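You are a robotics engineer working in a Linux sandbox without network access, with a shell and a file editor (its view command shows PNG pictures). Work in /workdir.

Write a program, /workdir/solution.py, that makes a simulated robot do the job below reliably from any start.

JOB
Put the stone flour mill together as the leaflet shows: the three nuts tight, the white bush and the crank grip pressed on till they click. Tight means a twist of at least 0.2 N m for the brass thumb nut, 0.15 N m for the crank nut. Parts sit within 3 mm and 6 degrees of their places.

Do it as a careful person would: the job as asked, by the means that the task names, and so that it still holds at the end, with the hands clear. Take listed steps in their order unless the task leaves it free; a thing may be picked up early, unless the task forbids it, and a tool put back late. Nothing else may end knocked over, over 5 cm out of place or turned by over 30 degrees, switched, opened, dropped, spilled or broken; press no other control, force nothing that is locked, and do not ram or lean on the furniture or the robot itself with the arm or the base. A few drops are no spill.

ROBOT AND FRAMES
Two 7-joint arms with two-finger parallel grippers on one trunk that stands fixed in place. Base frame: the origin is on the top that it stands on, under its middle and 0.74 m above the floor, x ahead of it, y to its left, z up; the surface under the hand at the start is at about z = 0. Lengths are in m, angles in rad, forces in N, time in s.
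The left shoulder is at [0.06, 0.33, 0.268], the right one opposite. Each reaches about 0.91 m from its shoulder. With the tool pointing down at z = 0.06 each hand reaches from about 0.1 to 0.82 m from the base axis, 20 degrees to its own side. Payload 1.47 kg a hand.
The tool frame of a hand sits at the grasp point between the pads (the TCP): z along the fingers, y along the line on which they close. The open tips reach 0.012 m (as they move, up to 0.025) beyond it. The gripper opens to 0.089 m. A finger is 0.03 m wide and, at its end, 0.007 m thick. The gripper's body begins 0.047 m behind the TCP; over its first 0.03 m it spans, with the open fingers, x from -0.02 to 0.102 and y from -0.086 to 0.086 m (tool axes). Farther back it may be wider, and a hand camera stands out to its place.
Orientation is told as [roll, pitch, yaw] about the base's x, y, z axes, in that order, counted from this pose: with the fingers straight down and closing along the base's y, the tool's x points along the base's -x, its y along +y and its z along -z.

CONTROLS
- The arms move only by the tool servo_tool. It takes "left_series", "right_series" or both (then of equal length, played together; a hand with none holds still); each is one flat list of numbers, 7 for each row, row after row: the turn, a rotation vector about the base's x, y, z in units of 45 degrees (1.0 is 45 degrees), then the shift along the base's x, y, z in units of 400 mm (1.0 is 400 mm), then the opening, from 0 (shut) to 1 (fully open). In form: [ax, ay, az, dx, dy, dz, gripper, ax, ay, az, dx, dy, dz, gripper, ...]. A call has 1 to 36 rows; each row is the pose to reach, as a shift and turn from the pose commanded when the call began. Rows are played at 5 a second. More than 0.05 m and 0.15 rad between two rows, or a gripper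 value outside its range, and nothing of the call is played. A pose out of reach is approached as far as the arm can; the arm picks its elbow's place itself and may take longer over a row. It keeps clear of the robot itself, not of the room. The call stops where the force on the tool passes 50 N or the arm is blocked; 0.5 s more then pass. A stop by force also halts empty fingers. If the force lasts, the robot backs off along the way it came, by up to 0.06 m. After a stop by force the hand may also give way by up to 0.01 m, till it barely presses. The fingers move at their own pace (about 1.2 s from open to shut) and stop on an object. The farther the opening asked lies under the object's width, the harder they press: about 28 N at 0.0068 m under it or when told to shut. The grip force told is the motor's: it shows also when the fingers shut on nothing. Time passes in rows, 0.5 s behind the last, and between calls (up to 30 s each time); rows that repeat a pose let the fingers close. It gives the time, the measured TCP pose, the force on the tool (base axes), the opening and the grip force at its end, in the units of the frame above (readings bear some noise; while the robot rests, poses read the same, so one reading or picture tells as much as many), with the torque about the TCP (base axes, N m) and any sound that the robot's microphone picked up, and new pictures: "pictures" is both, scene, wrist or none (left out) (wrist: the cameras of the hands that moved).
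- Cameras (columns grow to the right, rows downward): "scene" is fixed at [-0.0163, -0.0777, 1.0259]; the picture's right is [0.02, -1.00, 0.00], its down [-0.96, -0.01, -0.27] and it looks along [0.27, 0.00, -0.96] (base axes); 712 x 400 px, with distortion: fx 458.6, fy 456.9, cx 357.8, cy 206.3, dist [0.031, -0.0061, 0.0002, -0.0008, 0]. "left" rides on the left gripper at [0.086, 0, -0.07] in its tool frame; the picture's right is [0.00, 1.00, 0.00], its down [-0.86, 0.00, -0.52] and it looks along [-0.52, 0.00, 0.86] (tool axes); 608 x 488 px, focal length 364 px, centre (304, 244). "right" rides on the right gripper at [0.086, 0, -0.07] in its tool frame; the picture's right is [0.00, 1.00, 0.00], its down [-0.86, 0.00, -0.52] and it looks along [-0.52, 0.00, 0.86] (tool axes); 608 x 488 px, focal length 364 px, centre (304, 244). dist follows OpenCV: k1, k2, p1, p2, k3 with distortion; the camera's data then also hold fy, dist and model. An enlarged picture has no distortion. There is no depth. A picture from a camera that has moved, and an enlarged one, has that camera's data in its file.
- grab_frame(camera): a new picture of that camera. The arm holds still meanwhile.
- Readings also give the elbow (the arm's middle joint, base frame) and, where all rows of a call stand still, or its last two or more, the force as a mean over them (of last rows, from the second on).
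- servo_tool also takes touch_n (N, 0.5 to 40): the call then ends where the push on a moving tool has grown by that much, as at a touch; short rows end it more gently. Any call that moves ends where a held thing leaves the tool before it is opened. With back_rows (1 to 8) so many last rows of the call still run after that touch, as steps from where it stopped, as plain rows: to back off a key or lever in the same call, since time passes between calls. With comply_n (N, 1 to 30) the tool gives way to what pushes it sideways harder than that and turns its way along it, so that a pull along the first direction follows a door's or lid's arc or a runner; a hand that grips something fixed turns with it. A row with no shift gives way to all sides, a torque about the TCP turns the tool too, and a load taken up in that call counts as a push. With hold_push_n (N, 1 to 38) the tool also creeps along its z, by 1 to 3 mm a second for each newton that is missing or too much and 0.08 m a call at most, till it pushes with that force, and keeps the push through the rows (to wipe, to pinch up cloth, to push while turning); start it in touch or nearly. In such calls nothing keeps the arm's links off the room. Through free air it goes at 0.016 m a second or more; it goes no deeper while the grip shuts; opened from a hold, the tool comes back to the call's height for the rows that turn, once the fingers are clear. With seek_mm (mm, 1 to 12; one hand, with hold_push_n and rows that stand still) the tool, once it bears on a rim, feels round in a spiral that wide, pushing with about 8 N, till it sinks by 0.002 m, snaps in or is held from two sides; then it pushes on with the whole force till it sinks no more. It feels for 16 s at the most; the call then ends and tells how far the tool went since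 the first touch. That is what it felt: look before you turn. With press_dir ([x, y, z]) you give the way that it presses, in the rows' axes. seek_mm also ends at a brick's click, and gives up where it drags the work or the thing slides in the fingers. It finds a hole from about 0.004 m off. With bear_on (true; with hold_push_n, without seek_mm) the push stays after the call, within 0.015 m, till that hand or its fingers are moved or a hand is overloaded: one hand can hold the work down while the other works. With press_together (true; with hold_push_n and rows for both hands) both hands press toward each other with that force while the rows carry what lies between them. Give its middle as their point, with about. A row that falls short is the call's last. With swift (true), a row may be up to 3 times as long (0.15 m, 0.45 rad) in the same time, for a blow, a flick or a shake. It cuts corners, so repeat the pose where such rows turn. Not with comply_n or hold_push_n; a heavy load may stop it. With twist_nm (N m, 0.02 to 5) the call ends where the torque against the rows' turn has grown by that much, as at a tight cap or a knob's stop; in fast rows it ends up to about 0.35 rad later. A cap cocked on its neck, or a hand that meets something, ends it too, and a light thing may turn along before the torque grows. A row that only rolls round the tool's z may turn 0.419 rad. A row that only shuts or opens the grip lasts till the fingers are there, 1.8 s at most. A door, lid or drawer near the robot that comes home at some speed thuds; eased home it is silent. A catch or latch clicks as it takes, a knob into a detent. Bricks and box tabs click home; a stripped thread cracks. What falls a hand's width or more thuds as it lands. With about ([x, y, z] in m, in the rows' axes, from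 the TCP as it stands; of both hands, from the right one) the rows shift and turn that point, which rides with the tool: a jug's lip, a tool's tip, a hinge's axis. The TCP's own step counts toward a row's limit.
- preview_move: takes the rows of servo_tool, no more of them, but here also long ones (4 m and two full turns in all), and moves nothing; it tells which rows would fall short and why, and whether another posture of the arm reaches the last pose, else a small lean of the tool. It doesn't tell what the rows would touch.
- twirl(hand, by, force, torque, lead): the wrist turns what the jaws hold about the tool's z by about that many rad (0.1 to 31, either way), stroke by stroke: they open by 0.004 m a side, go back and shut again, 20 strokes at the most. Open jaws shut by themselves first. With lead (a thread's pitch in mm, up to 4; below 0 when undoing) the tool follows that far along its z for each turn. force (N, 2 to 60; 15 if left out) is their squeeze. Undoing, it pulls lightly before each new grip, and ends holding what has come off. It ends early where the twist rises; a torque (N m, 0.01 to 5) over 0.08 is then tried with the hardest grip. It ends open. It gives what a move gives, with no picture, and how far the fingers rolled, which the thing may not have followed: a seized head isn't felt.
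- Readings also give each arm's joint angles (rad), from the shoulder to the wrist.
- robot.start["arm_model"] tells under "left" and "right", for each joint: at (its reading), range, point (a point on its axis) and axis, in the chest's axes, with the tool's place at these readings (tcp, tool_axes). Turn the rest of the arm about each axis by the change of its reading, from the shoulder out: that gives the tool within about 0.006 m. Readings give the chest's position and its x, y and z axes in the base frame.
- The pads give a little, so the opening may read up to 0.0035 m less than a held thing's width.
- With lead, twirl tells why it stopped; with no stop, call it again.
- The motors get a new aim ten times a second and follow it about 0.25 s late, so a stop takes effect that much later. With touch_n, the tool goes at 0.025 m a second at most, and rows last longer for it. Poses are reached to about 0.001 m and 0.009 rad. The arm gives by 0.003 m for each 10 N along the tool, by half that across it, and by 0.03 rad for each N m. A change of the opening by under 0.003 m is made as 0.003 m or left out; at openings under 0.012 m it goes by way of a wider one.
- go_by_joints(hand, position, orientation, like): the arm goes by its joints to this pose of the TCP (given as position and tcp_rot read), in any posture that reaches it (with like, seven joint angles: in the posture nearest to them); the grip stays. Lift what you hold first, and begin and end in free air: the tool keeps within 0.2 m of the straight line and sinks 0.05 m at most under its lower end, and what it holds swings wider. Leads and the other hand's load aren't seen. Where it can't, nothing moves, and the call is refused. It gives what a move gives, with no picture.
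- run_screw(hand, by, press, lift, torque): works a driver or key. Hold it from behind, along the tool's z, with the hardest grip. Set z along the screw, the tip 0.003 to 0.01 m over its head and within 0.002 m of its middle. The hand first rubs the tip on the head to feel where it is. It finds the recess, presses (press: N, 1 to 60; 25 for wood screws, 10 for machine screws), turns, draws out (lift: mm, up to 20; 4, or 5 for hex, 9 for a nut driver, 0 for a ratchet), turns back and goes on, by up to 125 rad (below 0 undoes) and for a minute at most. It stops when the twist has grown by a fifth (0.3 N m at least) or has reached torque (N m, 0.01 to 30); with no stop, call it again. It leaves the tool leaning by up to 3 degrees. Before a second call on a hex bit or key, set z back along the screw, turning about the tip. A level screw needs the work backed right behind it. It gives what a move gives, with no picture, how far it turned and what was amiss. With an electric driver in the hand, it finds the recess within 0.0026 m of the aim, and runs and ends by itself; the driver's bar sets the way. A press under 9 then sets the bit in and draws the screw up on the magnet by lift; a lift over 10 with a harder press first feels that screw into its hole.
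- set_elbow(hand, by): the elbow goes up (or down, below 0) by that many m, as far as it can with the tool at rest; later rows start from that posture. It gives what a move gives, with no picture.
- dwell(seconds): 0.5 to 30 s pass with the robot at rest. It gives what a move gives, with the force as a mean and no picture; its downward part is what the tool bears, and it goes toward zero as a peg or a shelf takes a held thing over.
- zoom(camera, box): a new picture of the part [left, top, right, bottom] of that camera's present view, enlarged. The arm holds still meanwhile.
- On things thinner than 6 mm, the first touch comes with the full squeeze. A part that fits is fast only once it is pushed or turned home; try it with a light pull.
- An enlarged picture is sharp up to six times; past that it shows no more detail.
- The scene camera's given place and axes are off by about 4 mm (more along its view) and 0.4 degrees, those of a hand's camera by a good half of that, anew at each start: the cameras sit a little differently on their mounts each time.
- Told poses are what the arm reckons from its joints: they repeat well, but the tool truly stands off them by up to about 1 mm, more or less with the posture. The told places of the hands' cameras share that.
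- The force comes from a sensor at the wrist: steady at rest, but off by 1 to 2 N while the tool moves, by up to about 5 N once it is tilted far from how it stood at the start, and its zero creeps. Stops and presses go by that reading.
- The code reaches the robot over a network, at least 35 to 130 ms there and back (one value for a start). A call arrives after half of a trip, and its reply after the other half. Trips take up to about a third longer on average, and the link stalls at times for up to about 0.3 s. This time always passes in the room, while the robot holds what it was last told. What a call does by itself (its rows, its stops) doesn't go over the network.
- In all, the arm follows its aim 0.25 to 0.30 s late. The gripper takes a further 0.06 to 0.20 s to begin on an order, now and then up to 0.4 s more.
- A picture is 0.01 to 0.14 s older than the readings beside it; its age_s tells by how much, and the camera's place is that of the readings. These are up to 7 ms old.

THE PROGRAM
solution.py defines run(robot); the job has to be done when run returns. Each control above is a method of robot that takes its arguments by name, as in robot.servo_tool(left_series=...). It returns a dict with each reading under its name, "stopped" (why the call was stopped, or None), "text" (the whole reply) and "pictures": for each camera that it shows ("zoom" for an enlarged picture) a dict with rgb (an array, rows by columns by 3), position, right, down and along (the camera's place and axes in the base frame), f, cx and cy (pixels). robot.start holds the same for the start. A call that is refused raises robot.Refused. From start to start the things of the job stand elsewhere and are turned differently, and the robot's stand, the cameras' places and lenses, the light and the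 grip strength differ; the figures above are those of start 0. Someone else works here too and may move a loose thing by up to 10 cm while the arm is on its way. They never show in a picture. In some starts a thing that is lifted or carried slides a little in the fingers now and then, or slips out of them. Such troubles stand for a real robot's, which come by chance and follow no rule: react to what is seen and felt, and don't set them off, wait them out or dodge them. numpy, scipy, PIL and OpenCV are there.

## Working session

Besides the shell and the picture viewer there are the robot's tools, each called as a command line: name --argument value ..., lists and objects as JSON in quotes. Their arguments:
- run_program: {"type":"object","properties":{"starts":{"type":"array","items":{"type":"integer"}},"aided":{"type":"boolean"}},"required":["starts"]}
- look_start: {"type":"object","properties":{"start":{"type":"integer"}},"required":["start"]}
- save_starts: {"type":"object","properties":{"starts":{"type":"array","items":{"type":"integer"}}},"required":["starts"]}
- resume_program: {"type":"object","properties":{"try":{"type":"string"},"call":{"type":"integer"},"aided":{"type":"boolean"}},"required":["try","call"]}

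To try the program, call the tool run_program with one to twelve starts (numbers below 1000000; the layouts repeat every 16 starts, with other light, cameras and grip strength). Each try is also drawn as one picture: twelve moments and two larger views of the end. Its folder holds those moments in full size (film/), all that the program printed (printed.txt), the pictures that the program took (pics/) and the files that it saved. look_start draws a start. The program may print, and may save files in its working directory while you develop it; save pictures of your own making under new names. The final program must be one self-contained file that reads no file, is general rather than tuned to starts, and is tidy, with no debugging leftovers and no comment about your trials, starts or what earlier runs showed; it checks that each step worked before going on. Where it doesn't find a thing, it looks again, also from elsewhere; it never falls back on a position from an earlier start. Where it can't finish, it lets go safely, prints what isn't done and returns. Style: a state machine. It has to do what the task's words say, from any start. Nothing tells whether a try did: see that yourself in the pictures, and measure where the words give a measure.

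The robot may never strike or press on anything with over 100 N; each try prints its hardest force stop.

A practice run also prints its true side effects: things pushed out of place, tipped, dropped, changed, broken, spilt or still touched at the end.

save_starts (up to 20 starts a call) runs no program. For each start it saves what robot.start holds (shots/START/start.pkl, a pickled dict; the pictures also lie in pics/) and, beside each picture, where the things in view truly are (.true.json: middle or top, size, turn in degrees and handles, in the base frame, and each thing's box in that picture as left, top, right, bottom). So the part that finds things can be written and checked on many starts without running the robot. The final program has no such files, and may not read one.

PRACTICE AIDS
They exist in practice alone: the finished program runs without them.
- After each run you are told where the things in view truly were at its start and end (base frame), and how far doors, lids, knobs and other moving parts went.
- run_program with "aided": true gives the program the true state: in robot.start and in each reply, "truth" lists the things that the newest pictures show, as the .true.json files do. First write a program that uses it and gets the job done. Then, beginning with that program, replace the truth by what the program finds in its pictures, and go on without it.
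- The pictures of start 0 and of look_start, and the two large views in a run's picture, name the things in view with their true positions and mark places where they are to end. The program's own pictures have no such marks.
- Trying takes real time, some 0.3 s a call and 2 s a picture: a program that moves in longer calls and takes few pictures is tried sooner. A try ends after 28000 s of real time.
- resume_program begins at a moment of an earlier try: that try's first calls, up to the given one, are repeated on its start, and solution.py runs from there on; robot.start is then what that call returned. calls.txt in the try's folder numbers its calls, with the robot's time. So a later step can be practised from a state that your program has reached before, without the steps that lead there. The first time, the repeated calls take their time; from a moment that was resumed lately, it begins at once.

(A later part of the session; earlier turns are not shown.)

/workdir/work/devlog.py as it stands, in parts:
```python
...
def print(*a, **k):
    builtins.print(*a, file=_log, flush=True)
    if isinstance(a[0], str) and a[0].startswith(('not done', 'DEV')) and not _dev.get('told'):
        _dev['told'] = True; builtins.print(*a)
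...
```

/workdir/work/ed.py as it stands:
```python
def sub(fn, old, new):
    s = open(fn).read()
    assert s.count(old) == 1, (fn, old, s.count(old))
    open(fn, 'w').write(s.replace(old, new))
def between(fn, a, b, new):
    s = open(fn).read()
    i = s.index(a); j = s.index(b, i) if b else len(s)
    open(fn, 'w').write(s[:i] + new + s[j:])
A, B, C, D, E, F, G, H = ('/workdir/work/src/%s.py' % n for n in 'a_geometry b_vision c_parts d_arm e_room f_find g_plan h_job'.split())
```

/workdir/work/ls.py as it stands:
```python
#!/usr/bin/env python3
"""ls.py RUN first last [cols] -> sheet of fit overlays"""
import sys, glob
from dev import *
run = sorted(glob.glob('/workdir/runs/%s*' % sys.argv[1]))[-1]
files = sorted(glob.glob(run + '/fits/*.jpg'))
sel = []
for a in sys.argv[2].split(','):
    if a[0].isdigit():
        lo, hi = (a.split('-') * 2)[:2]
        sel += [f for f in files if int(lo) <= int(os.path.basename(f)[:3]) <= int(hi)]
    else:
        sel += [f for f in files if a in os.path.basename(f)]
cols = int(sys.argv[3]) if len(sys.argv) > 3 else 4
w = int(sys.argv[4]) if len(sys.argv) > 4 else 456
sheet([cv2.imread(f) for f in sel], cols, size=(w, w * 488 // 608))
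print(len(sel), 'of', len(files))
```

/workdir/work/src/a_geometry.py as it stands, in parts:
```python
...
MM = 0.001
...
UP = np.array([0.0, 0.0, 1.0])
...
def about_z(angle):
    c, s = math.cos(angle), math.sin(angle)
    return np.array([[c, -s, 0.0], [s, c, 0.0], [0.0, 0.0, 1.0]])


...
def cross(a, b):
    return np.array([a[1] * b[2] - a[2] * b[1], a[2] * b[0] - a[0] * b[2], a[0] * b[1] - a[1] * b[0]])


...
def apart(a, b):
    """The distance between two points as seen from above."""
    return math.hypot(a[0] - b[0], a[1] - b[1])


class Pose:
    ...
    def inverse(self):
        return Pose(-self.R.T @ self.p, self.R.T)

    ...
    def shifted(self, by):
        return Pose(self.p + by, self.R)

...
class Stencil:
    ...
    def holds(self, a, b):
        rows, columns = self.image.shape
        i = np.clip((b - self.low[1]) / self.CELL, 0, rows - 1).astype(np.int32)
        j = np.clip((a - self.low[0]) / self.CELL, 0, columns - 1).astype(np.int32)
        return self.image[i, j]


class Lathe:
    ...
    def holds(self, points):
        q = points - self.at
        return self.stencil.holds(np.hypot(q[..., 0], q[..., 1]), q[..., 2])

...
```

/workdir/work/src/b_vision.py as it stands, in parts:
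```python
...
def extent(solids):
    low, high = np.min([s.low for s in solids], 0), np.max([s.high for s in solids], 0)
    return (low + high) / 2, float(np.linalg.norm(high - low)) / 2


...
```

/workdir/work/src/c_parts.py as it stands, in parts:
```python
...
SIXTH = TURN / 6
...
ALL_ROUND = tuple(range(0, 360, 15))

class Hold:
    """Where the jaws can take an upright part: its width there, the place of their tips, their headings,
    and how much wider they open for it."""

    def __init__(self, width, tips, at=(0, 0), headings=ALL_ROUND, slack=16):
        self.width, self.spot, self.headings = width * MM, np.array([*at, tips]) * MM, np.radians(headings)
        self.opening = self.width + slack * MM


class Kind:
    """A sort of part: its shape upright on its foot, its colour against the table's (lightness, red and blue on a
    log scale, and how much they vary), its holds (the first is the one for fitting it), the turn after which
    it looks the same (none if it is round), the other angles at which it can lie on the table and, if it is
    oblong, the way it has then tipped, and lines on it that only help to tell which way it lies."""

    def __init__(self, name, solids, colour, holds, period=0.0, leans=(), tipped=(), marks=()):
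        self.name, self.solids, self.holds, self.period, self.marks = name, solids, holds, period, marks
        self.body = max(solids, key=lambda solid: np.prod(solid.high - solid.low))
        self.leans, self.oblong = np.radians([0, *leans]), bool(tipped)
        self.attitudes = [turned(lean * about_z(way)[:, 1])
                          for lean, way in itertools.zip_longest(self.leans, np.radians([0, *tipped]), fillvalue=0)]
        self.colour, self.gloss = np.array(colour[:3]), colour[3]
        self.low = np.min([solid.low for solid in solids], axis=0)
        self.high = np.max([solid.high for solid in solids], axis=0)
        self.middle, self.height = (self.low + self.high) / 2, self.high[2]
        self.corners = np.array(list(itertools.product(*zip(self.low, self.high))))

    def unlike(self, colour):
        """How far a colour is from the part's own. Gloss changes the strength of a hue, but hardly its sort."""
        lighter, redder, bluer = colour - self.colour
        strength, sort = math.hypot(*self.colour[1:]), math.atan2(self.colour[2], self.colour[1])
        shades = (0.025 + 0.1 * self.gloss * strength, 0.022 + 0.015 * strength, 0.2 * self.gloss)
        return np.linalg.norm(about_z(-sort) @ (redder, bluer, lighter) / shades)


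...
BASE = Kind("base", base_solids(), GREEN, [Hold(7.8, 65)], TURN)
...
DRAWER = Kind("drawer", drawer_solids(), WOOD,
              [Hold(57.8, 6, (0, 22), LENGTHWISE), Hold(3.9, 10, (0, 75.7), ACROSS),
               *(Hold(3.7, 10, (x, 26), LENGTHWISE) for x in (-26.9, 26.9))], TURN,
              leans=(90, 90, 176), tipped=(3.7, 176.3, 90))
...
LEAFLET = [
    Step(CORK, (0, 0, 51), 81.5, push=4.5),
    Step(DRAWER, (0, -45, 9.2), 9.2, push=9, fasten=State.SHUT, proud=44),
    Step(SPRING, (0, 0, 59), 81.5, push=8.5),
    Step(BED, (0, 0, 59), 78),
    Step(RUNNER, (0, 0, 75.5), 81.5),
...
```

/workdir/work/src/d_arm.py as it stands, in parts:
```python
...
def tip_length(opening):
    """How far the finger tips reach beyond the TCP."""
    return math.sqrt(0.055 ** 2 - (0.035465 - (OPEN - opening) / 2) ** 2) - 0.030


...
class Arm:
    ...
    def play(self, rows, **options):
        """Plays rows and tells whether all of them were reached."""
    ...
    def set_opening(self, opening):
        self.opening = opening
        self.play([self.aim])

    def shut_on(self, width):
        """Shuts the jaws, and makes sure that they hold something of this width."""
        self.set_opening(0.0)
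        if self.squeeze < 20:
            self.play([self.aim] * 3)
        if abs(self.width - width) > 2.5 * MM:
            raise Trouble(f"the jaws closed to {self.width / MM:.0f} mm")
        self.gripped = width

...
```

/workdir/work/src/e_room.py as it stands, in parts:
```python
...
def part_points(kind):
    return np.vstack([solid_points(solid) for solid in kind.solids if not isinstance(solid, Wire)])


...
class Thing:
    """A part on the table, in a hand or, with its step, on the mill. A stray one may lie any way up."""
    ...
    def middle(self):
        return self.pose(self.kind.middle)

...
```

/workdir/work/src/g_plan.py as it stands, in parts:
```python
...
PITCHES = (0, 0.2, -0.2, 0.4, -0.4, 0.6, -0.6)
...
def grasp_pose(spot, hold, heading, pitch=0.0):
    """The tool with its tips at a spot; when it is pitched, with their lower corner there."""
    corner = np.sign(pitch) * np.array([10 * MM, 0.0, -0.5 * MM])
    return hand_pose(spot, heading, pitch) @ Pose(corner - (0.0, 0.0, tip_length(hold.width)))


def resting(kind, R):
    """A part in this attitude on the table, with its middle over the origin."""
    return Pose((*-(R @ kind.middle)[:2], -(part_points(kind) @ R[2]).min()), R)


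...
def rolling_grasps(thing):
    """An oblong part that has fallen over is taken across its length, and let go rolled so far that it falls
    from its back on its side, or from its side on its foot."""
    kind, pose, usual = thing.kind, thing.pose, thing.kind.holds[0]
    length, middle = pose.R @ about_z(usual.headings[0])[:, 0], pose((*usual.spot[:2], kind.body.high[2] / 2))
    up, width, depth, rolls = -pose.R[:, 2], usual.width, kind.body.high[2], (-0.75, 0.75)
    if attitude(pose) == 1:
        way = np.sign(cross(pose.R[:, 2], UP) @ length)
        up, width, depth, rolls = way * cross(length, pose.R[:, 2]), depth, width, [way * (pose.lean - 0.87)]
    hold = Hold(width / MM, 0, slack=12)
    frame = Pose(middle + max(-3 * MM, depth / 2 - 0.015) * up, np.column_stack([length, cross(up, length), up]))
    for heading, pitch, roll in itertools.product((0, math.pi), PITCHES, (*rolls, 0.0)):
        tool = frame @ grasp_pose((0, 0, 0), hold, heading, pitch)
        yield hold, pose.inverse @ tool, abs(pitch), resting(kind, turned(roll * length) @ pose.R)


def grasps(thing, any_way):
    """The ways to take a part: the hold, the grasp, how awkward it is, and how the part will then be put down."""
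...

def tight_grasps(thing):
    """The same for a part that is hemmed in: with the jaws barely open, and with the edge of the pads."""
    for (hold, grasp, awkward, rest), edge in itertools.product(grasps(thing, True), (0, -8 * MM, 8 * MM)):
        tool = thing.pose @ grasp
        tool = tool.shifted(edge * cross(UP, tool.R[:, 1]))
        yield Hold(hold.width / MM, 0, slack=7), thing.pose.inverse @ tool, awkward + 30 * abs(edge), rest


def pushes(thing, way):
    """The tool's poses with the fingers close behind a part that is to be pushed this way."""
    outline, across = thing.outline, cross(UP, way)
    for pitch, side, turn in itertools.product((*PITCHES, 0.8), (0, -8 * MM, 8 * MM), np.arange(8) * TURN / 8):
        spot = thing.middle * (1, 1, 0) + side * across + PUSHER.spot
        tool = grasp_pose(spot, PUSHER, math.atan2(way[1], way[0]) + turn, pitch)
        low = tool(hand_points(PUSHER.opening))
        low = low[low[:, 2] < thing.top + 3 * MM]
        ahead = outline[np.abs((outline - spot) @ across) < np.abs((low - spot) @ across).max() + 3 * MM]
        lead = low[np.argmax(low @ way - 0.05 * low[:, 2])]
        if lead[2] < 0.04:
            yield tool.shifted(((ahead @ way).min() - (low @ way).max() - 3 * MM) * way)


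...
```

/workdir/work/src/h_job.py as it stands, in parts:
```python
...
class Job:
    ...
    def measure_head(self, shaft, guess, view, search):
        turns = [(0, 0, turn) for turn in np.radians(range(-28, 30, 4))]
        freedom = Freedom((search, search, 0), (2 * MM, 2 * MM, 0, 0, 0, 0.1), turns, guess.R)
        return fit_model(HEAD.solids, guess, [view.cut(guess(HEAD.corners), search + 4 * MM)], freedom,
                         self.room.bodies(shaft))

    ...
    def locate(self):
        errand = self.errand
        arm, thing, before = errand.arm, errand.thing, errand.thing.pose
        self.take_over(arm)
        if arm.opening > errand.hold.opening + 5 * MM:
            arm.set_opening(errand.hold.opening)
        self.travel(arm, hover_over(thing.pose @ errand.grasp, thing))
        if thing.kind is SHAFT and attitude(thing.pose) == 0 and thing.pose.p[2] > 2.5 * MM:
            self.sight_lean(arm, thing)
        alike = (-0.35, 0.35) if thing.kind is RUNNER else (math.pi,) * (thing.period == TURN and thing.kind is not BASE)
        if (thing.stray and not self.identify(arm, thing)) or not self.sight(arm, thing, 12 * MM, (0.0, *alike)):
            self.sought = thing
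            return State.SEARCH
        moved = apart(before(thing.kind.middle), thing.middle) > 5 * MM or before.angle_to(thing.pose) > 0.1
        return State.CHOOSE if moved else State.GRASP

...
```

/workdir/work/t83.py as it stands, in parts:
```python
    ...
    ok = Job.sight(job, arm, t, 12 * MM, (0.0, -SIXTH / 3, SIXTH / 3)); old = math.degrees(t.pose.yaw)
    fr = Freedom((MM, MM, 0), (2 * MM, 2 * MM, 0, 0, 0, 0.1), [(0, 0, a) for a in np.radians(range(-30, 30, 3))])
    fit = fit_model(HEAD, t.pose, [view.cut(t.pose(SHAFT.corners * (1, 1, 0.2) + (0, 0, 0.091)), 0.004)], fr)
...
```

View /workdir/work/m.png

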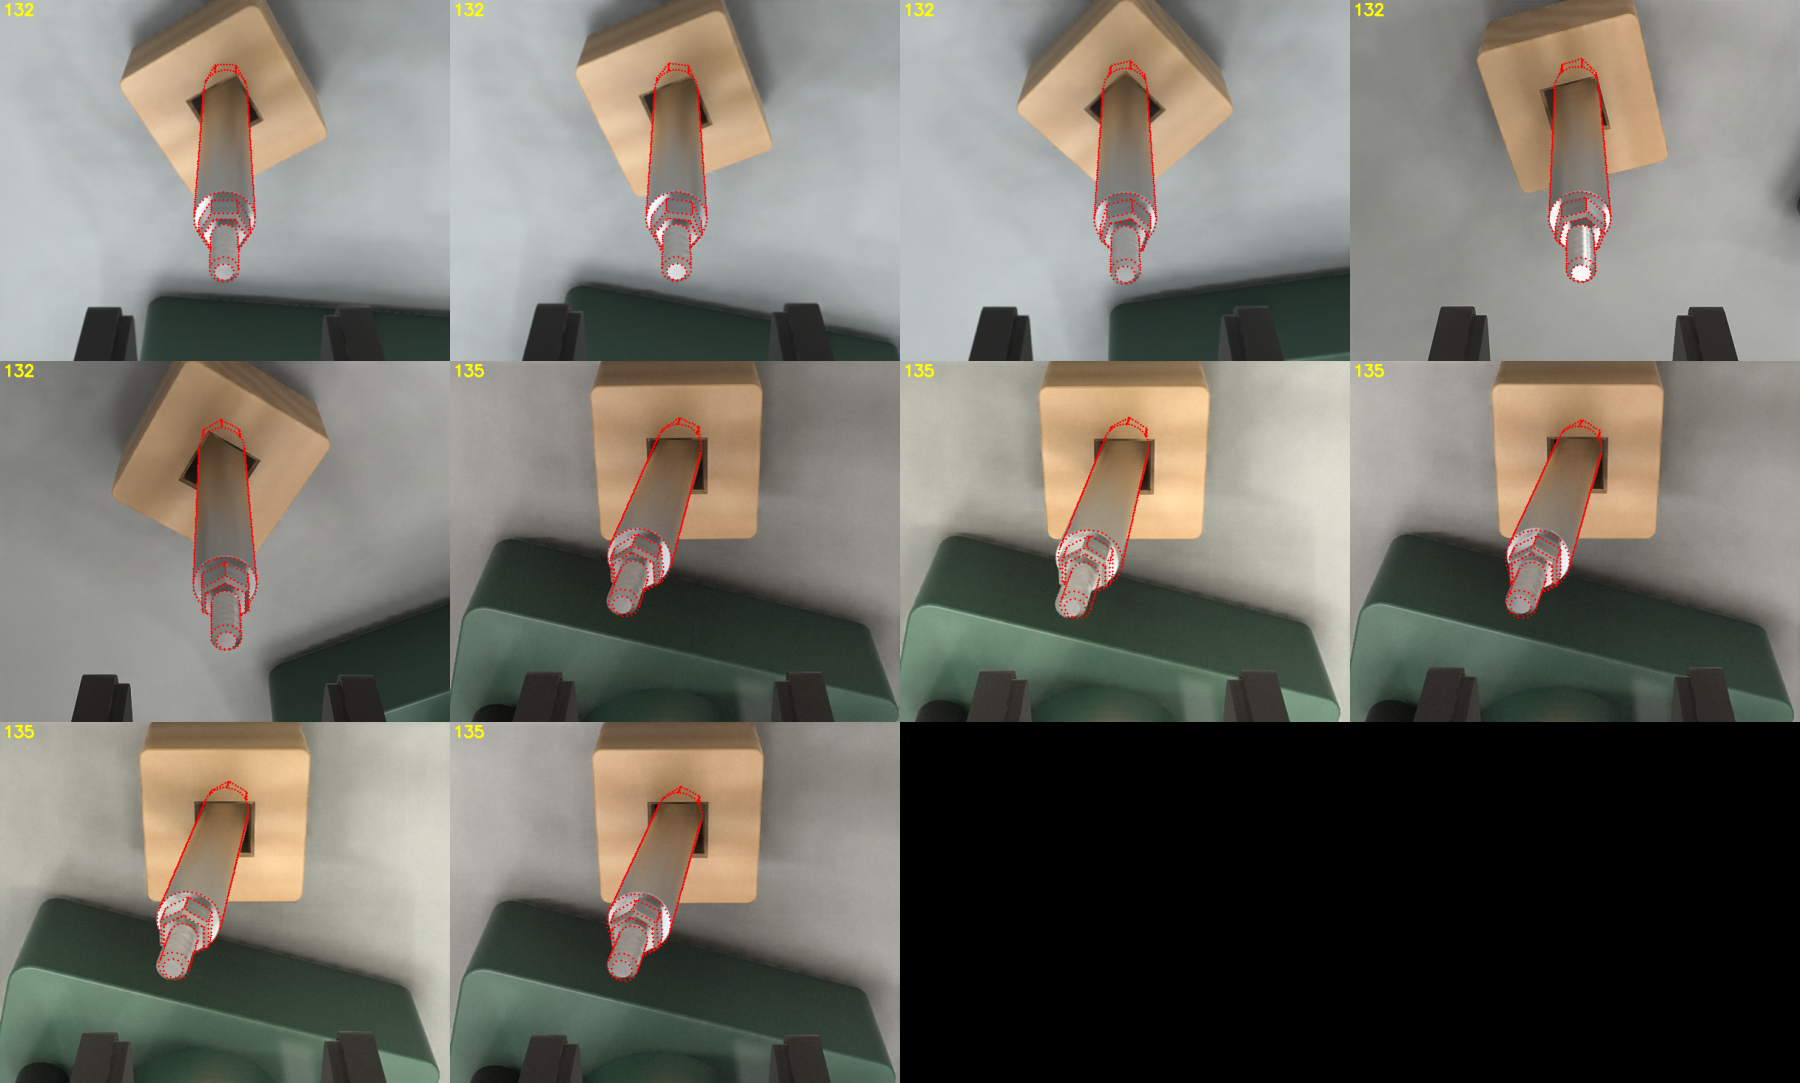

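```bash
cd /workdir/work; cat > e51.py <<'E'
from ed import *
sub(H, 'np.radians(range(-28, 30, 4))', 'np.radians(range(-30, 30, 3))')
between(C, 'class Hold:', 'class Kind:', '''class Hold:
    """Where the jaws can take an upright part: its width there, the place of their tips, their headings,
    and how much wider they open for it. In a loose hold they may close to any width."""

    def __init__(self, width, tips, at=(0, 0), headings=ALL_ROUND, slack=16, loose=False):
        self.width, self.spot, self.headings = width * MM, np.array([*at, tips]) * MM, np.radians(headings)
        self.opening, self.loose = self.width + slack * MM, loose


''')
sub(D, '''    def shut_on(self, width):
        """Shuts the jaws, and makes sure that they hold something of this width."""
        self.set_opening(0.0)
        if self.squeeze < 20:
            self.play([self.aim] * 3)
''', '''    def shut_on(self, width=None):
        """Shuts the jaws, and makes sure that they hold something, of this width if one is given."""
        self.set_opening(0.0)
        if self.squeeze < 20:
            self.play([self.aim] * 3)
        width = width or max(self.width, 4.5 * MM)
''')
sub(H, '''        self.sought = thing
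        arm.shut_on(hold.width)
''', '''        self.sought = thing
        arm.shut_on(None if hold.loose else hold.width)
''')
between(G, 'def tight_grasps(thing):', 'def pushes(', '''def loose_grasps(thing):
    """Grips at a slant on the middle or an end of a part, which will turn between the jaws as they close."""
    outline, as_it_lies = thing.outline, resting(thing.kind, thing.pose.R)
    ends = max(itertools.combinations(outline[::2], 2), key=lambda pair: apart(*pair))
    for share, heading in itertools.product((0.15, 0.5, 0.85) if apart(*ends) > 0.045 else (0.5,), np.radians(ALL_ROUND)):
        spot = ends[0] + share * (ends[1] - ends[0])
        ahead, across, _ = ((outline - spot) @ about_z(heading)).T
        across = across[np.abs(ahead) < 0.015]
        hold = Hold(np.ptp(across) / MM, 0, loose=True)
        spot += about_z(heading) @ (0, across.min() + hold.width / 2, max(thing.middle[2] - 0.012, MM))
        for pitch in (*PITCHES, 0.8, -0.8) if hold.width < 0.042 else ():
            yield hold, thing.pose.inverse @ grasp_pose(spot, hold, heading, pitch), abs(pitch) + 20 * hold.width, as_it_lies


def tight_grasps(thing):
    """The ways to take a part that is hemmed in: with the jaws barely open, and with the edge of the pads."""
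    ways = [*grasps(thing, True), *(loose_grasps(thing) if thing.period > SIXTH else ())]
    for (hold, grasp, awkward, rest), edge in itertools.product(ways, (0, -8 * MM, 8 * MM)):
        tool = thing.pose @ grasp
        tool = tool.shifted(edge * cross(UP, tool.R[:, 1]))
        yield Hold(hold.width / MM, 0, slack=7, loose=hold.loose), thing.pose.inverse @ tool, awkward + 30 * abs(edge), rest


def fouls(kind, hold, grasp):
    """Whether the jaws would meet the part where it is wider than at the hold."""
    x, y, z = grasp.inverse(part_points(kind)).T
    beyond = np.abs(y[(np.abs(x) < 0.014) & (z < tip_length(hold.width) - 3 * MM)]) - hold.width / 2
    return not hold.loose and np.any((beyond > 3 * MM) & (beyond < 0.022))


''')
sub(G, '''    length, middle = pose.R @ about_z(usual.headings[0])[:, 0], pose((*usual.spot[:2], kind.body.high[2] / 2))
''', '''    length, middle = pose.R @ about_z(usual.headings[0])[:, 0], pose(extent([kind.body])[0])
''')
E
python3 e51.py; cat > t85.py <<'E'
from dg import *
for kind in dict.fromkeys([BASE] + [s.kind for s in LEAFLET]):
    out = []
    for R in kind.attitudes:
        t = Thing(kind, resting(kind, R)); gs = list(grasps(t, True)); c = collections.Counter()
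        for h, g, a, r in gs: c[(round(h.width / MM), fouls(kind, h, g))] += 1
        bad = {w: '%d/%d' % (n, n + c[(w, False)]) for (w, f), n in list(c.items()) if f}
        out.append('%.0f:%s' % (math.degrees(t.pose.lean), bad or 'ok'))
    print(kind.name, out)
E
python3 t85.py
```

```text
base ['0:ok']
cork pad ['0:ok', '90:ok']
drawer ['0:ok', '90:ok', '90:ok', "176:{58: '5/20'}"]
spring ['0:ok', '90:ok']
bed stone ['0:ok', '90:ok']
runner stone ['0:ok', '90:ok', '180:ok']
pillar ['0:ok', '90:ok']
casing ['0:ok', '90:ok']
bridge ['0:ok']
brass nut ['0:ok', "43:{17: '14/14'}", '90:ok', '180:ok']
hopper ['0:ok', '69:ok', '180:ok']
shaft ['0:ok', '90:ok']
lid ['0:ok', '180:ok']
bush ['0:ok', "60:{16: '14/14'}", '90:ok', '180:ok']
crank ["0:{24: '8/28'}", '90:ok', '90:ok', '109:ok', '109:ok', '167:ok']
washer ['0:ok', '90:ok']
crank nut ['0:ok', "39:{17: '14/14'}", '90:ok', '180:ok']
crank grip ['0:ok', '87:ok', '152:ok', '180:ok']
```

```bash
cd /workdir/work; cat > t86.py <<'E'
from dg import *
h = DRAWER.holds[0]
for heading in h.headings:
    for pitch in (0, 0.2, 0.4, 0.6, -0.2, -0.4, -0.6):
        g = grasp_pose(h.spot, h, heading, pitch)
        print('%.0f %.1f' % (math.degrees(heading), pitch), (g.inverse(np.array([[33.6, 0, 32.6], [33.6, 0, 0]]) * MM) / MM).round(1).tolist(), 'tip %.1f' % (tip_length(h.width) / MM))
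E
python3 t86.py; grep -h "errand drawer" /workdir/runs/0[34]*/log.txt | grep -v "lean 0.00" | grep "w 57.8" | awk '{print $(NF-3)}' | sort | uniq -c; python3 ls.py 041_start138 33 1 500; grep -n "" /workdir/runs/041_start138/calls.txt | sed -n 178,184p | cut -c1-200
```

```text
90 0.0 [[22.0, -33.6, -5.4], [22.0, -33.6, 27.2]] tip 21.2
90 0.2 [[16.8, -33.6, 0.0], [10.4, -33.6, 32.0]] tip 21.2
90 0.4 [[20.6, -33.6, 5.8], [7.9, -33.6, 35.8]] tip 21.2
90 0.6 [[23.2, -33.6, 12.2], [4.8, -33.6, 39.1]] tip 21.2
90 -0.2 [[26.3, -33.6, -9.7], [32.8, -33.6, 22.3]] tip 21.2
90 -0.4 [[19.9, -33.6, -12.3], [32.6, -33.6, 17.7]] tip 21.2
90 -0.6 [[13.1, -33.6, -13.6], [31.5, -33.6, 13.3]] tip 21.2
270 0.0 [[-22.0, 33.6, -5.4], [-22.0, 33.6, 27.2]] tip 21.2
270 0.2 [[-26.3, 33.6, -8.7], [-32.8, 33.6, 23.3]] tip 21.2
270 0.4 [[-19.9, 33.6, -11.3], [-32.6, 33.6, 18.7]] tip 21.2
270 0.6 [[-13.1, 33.6, -12.6], [-31.5, 33.6, 14.3]] tip 21.2
270 -0.2 [[-16.8, 33.6, -1.0], [-10.4, 33.6, 31.0]] tip 21.2
270 -0.4 [[-20.6, 33.6, 4.8], [-7.9, 33.6, 34.8]] tip 21.2
270 -0.6 [[-23.2, 33.6, 11.2], [-4.8, 33.6, 38.1]] tip 21.2
      1 0.20
     12 0.40
     14 0.60
1 of 62
178:178 345.4 s zoom
179:179 352.3 s zoom
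180:180 356.1 s servo_tool
181:181 358.2 s servo_tool
182:182 359.3 s dwell
183:183 361.6 s servo_tool
184:184 363.7 s servo_tool
```

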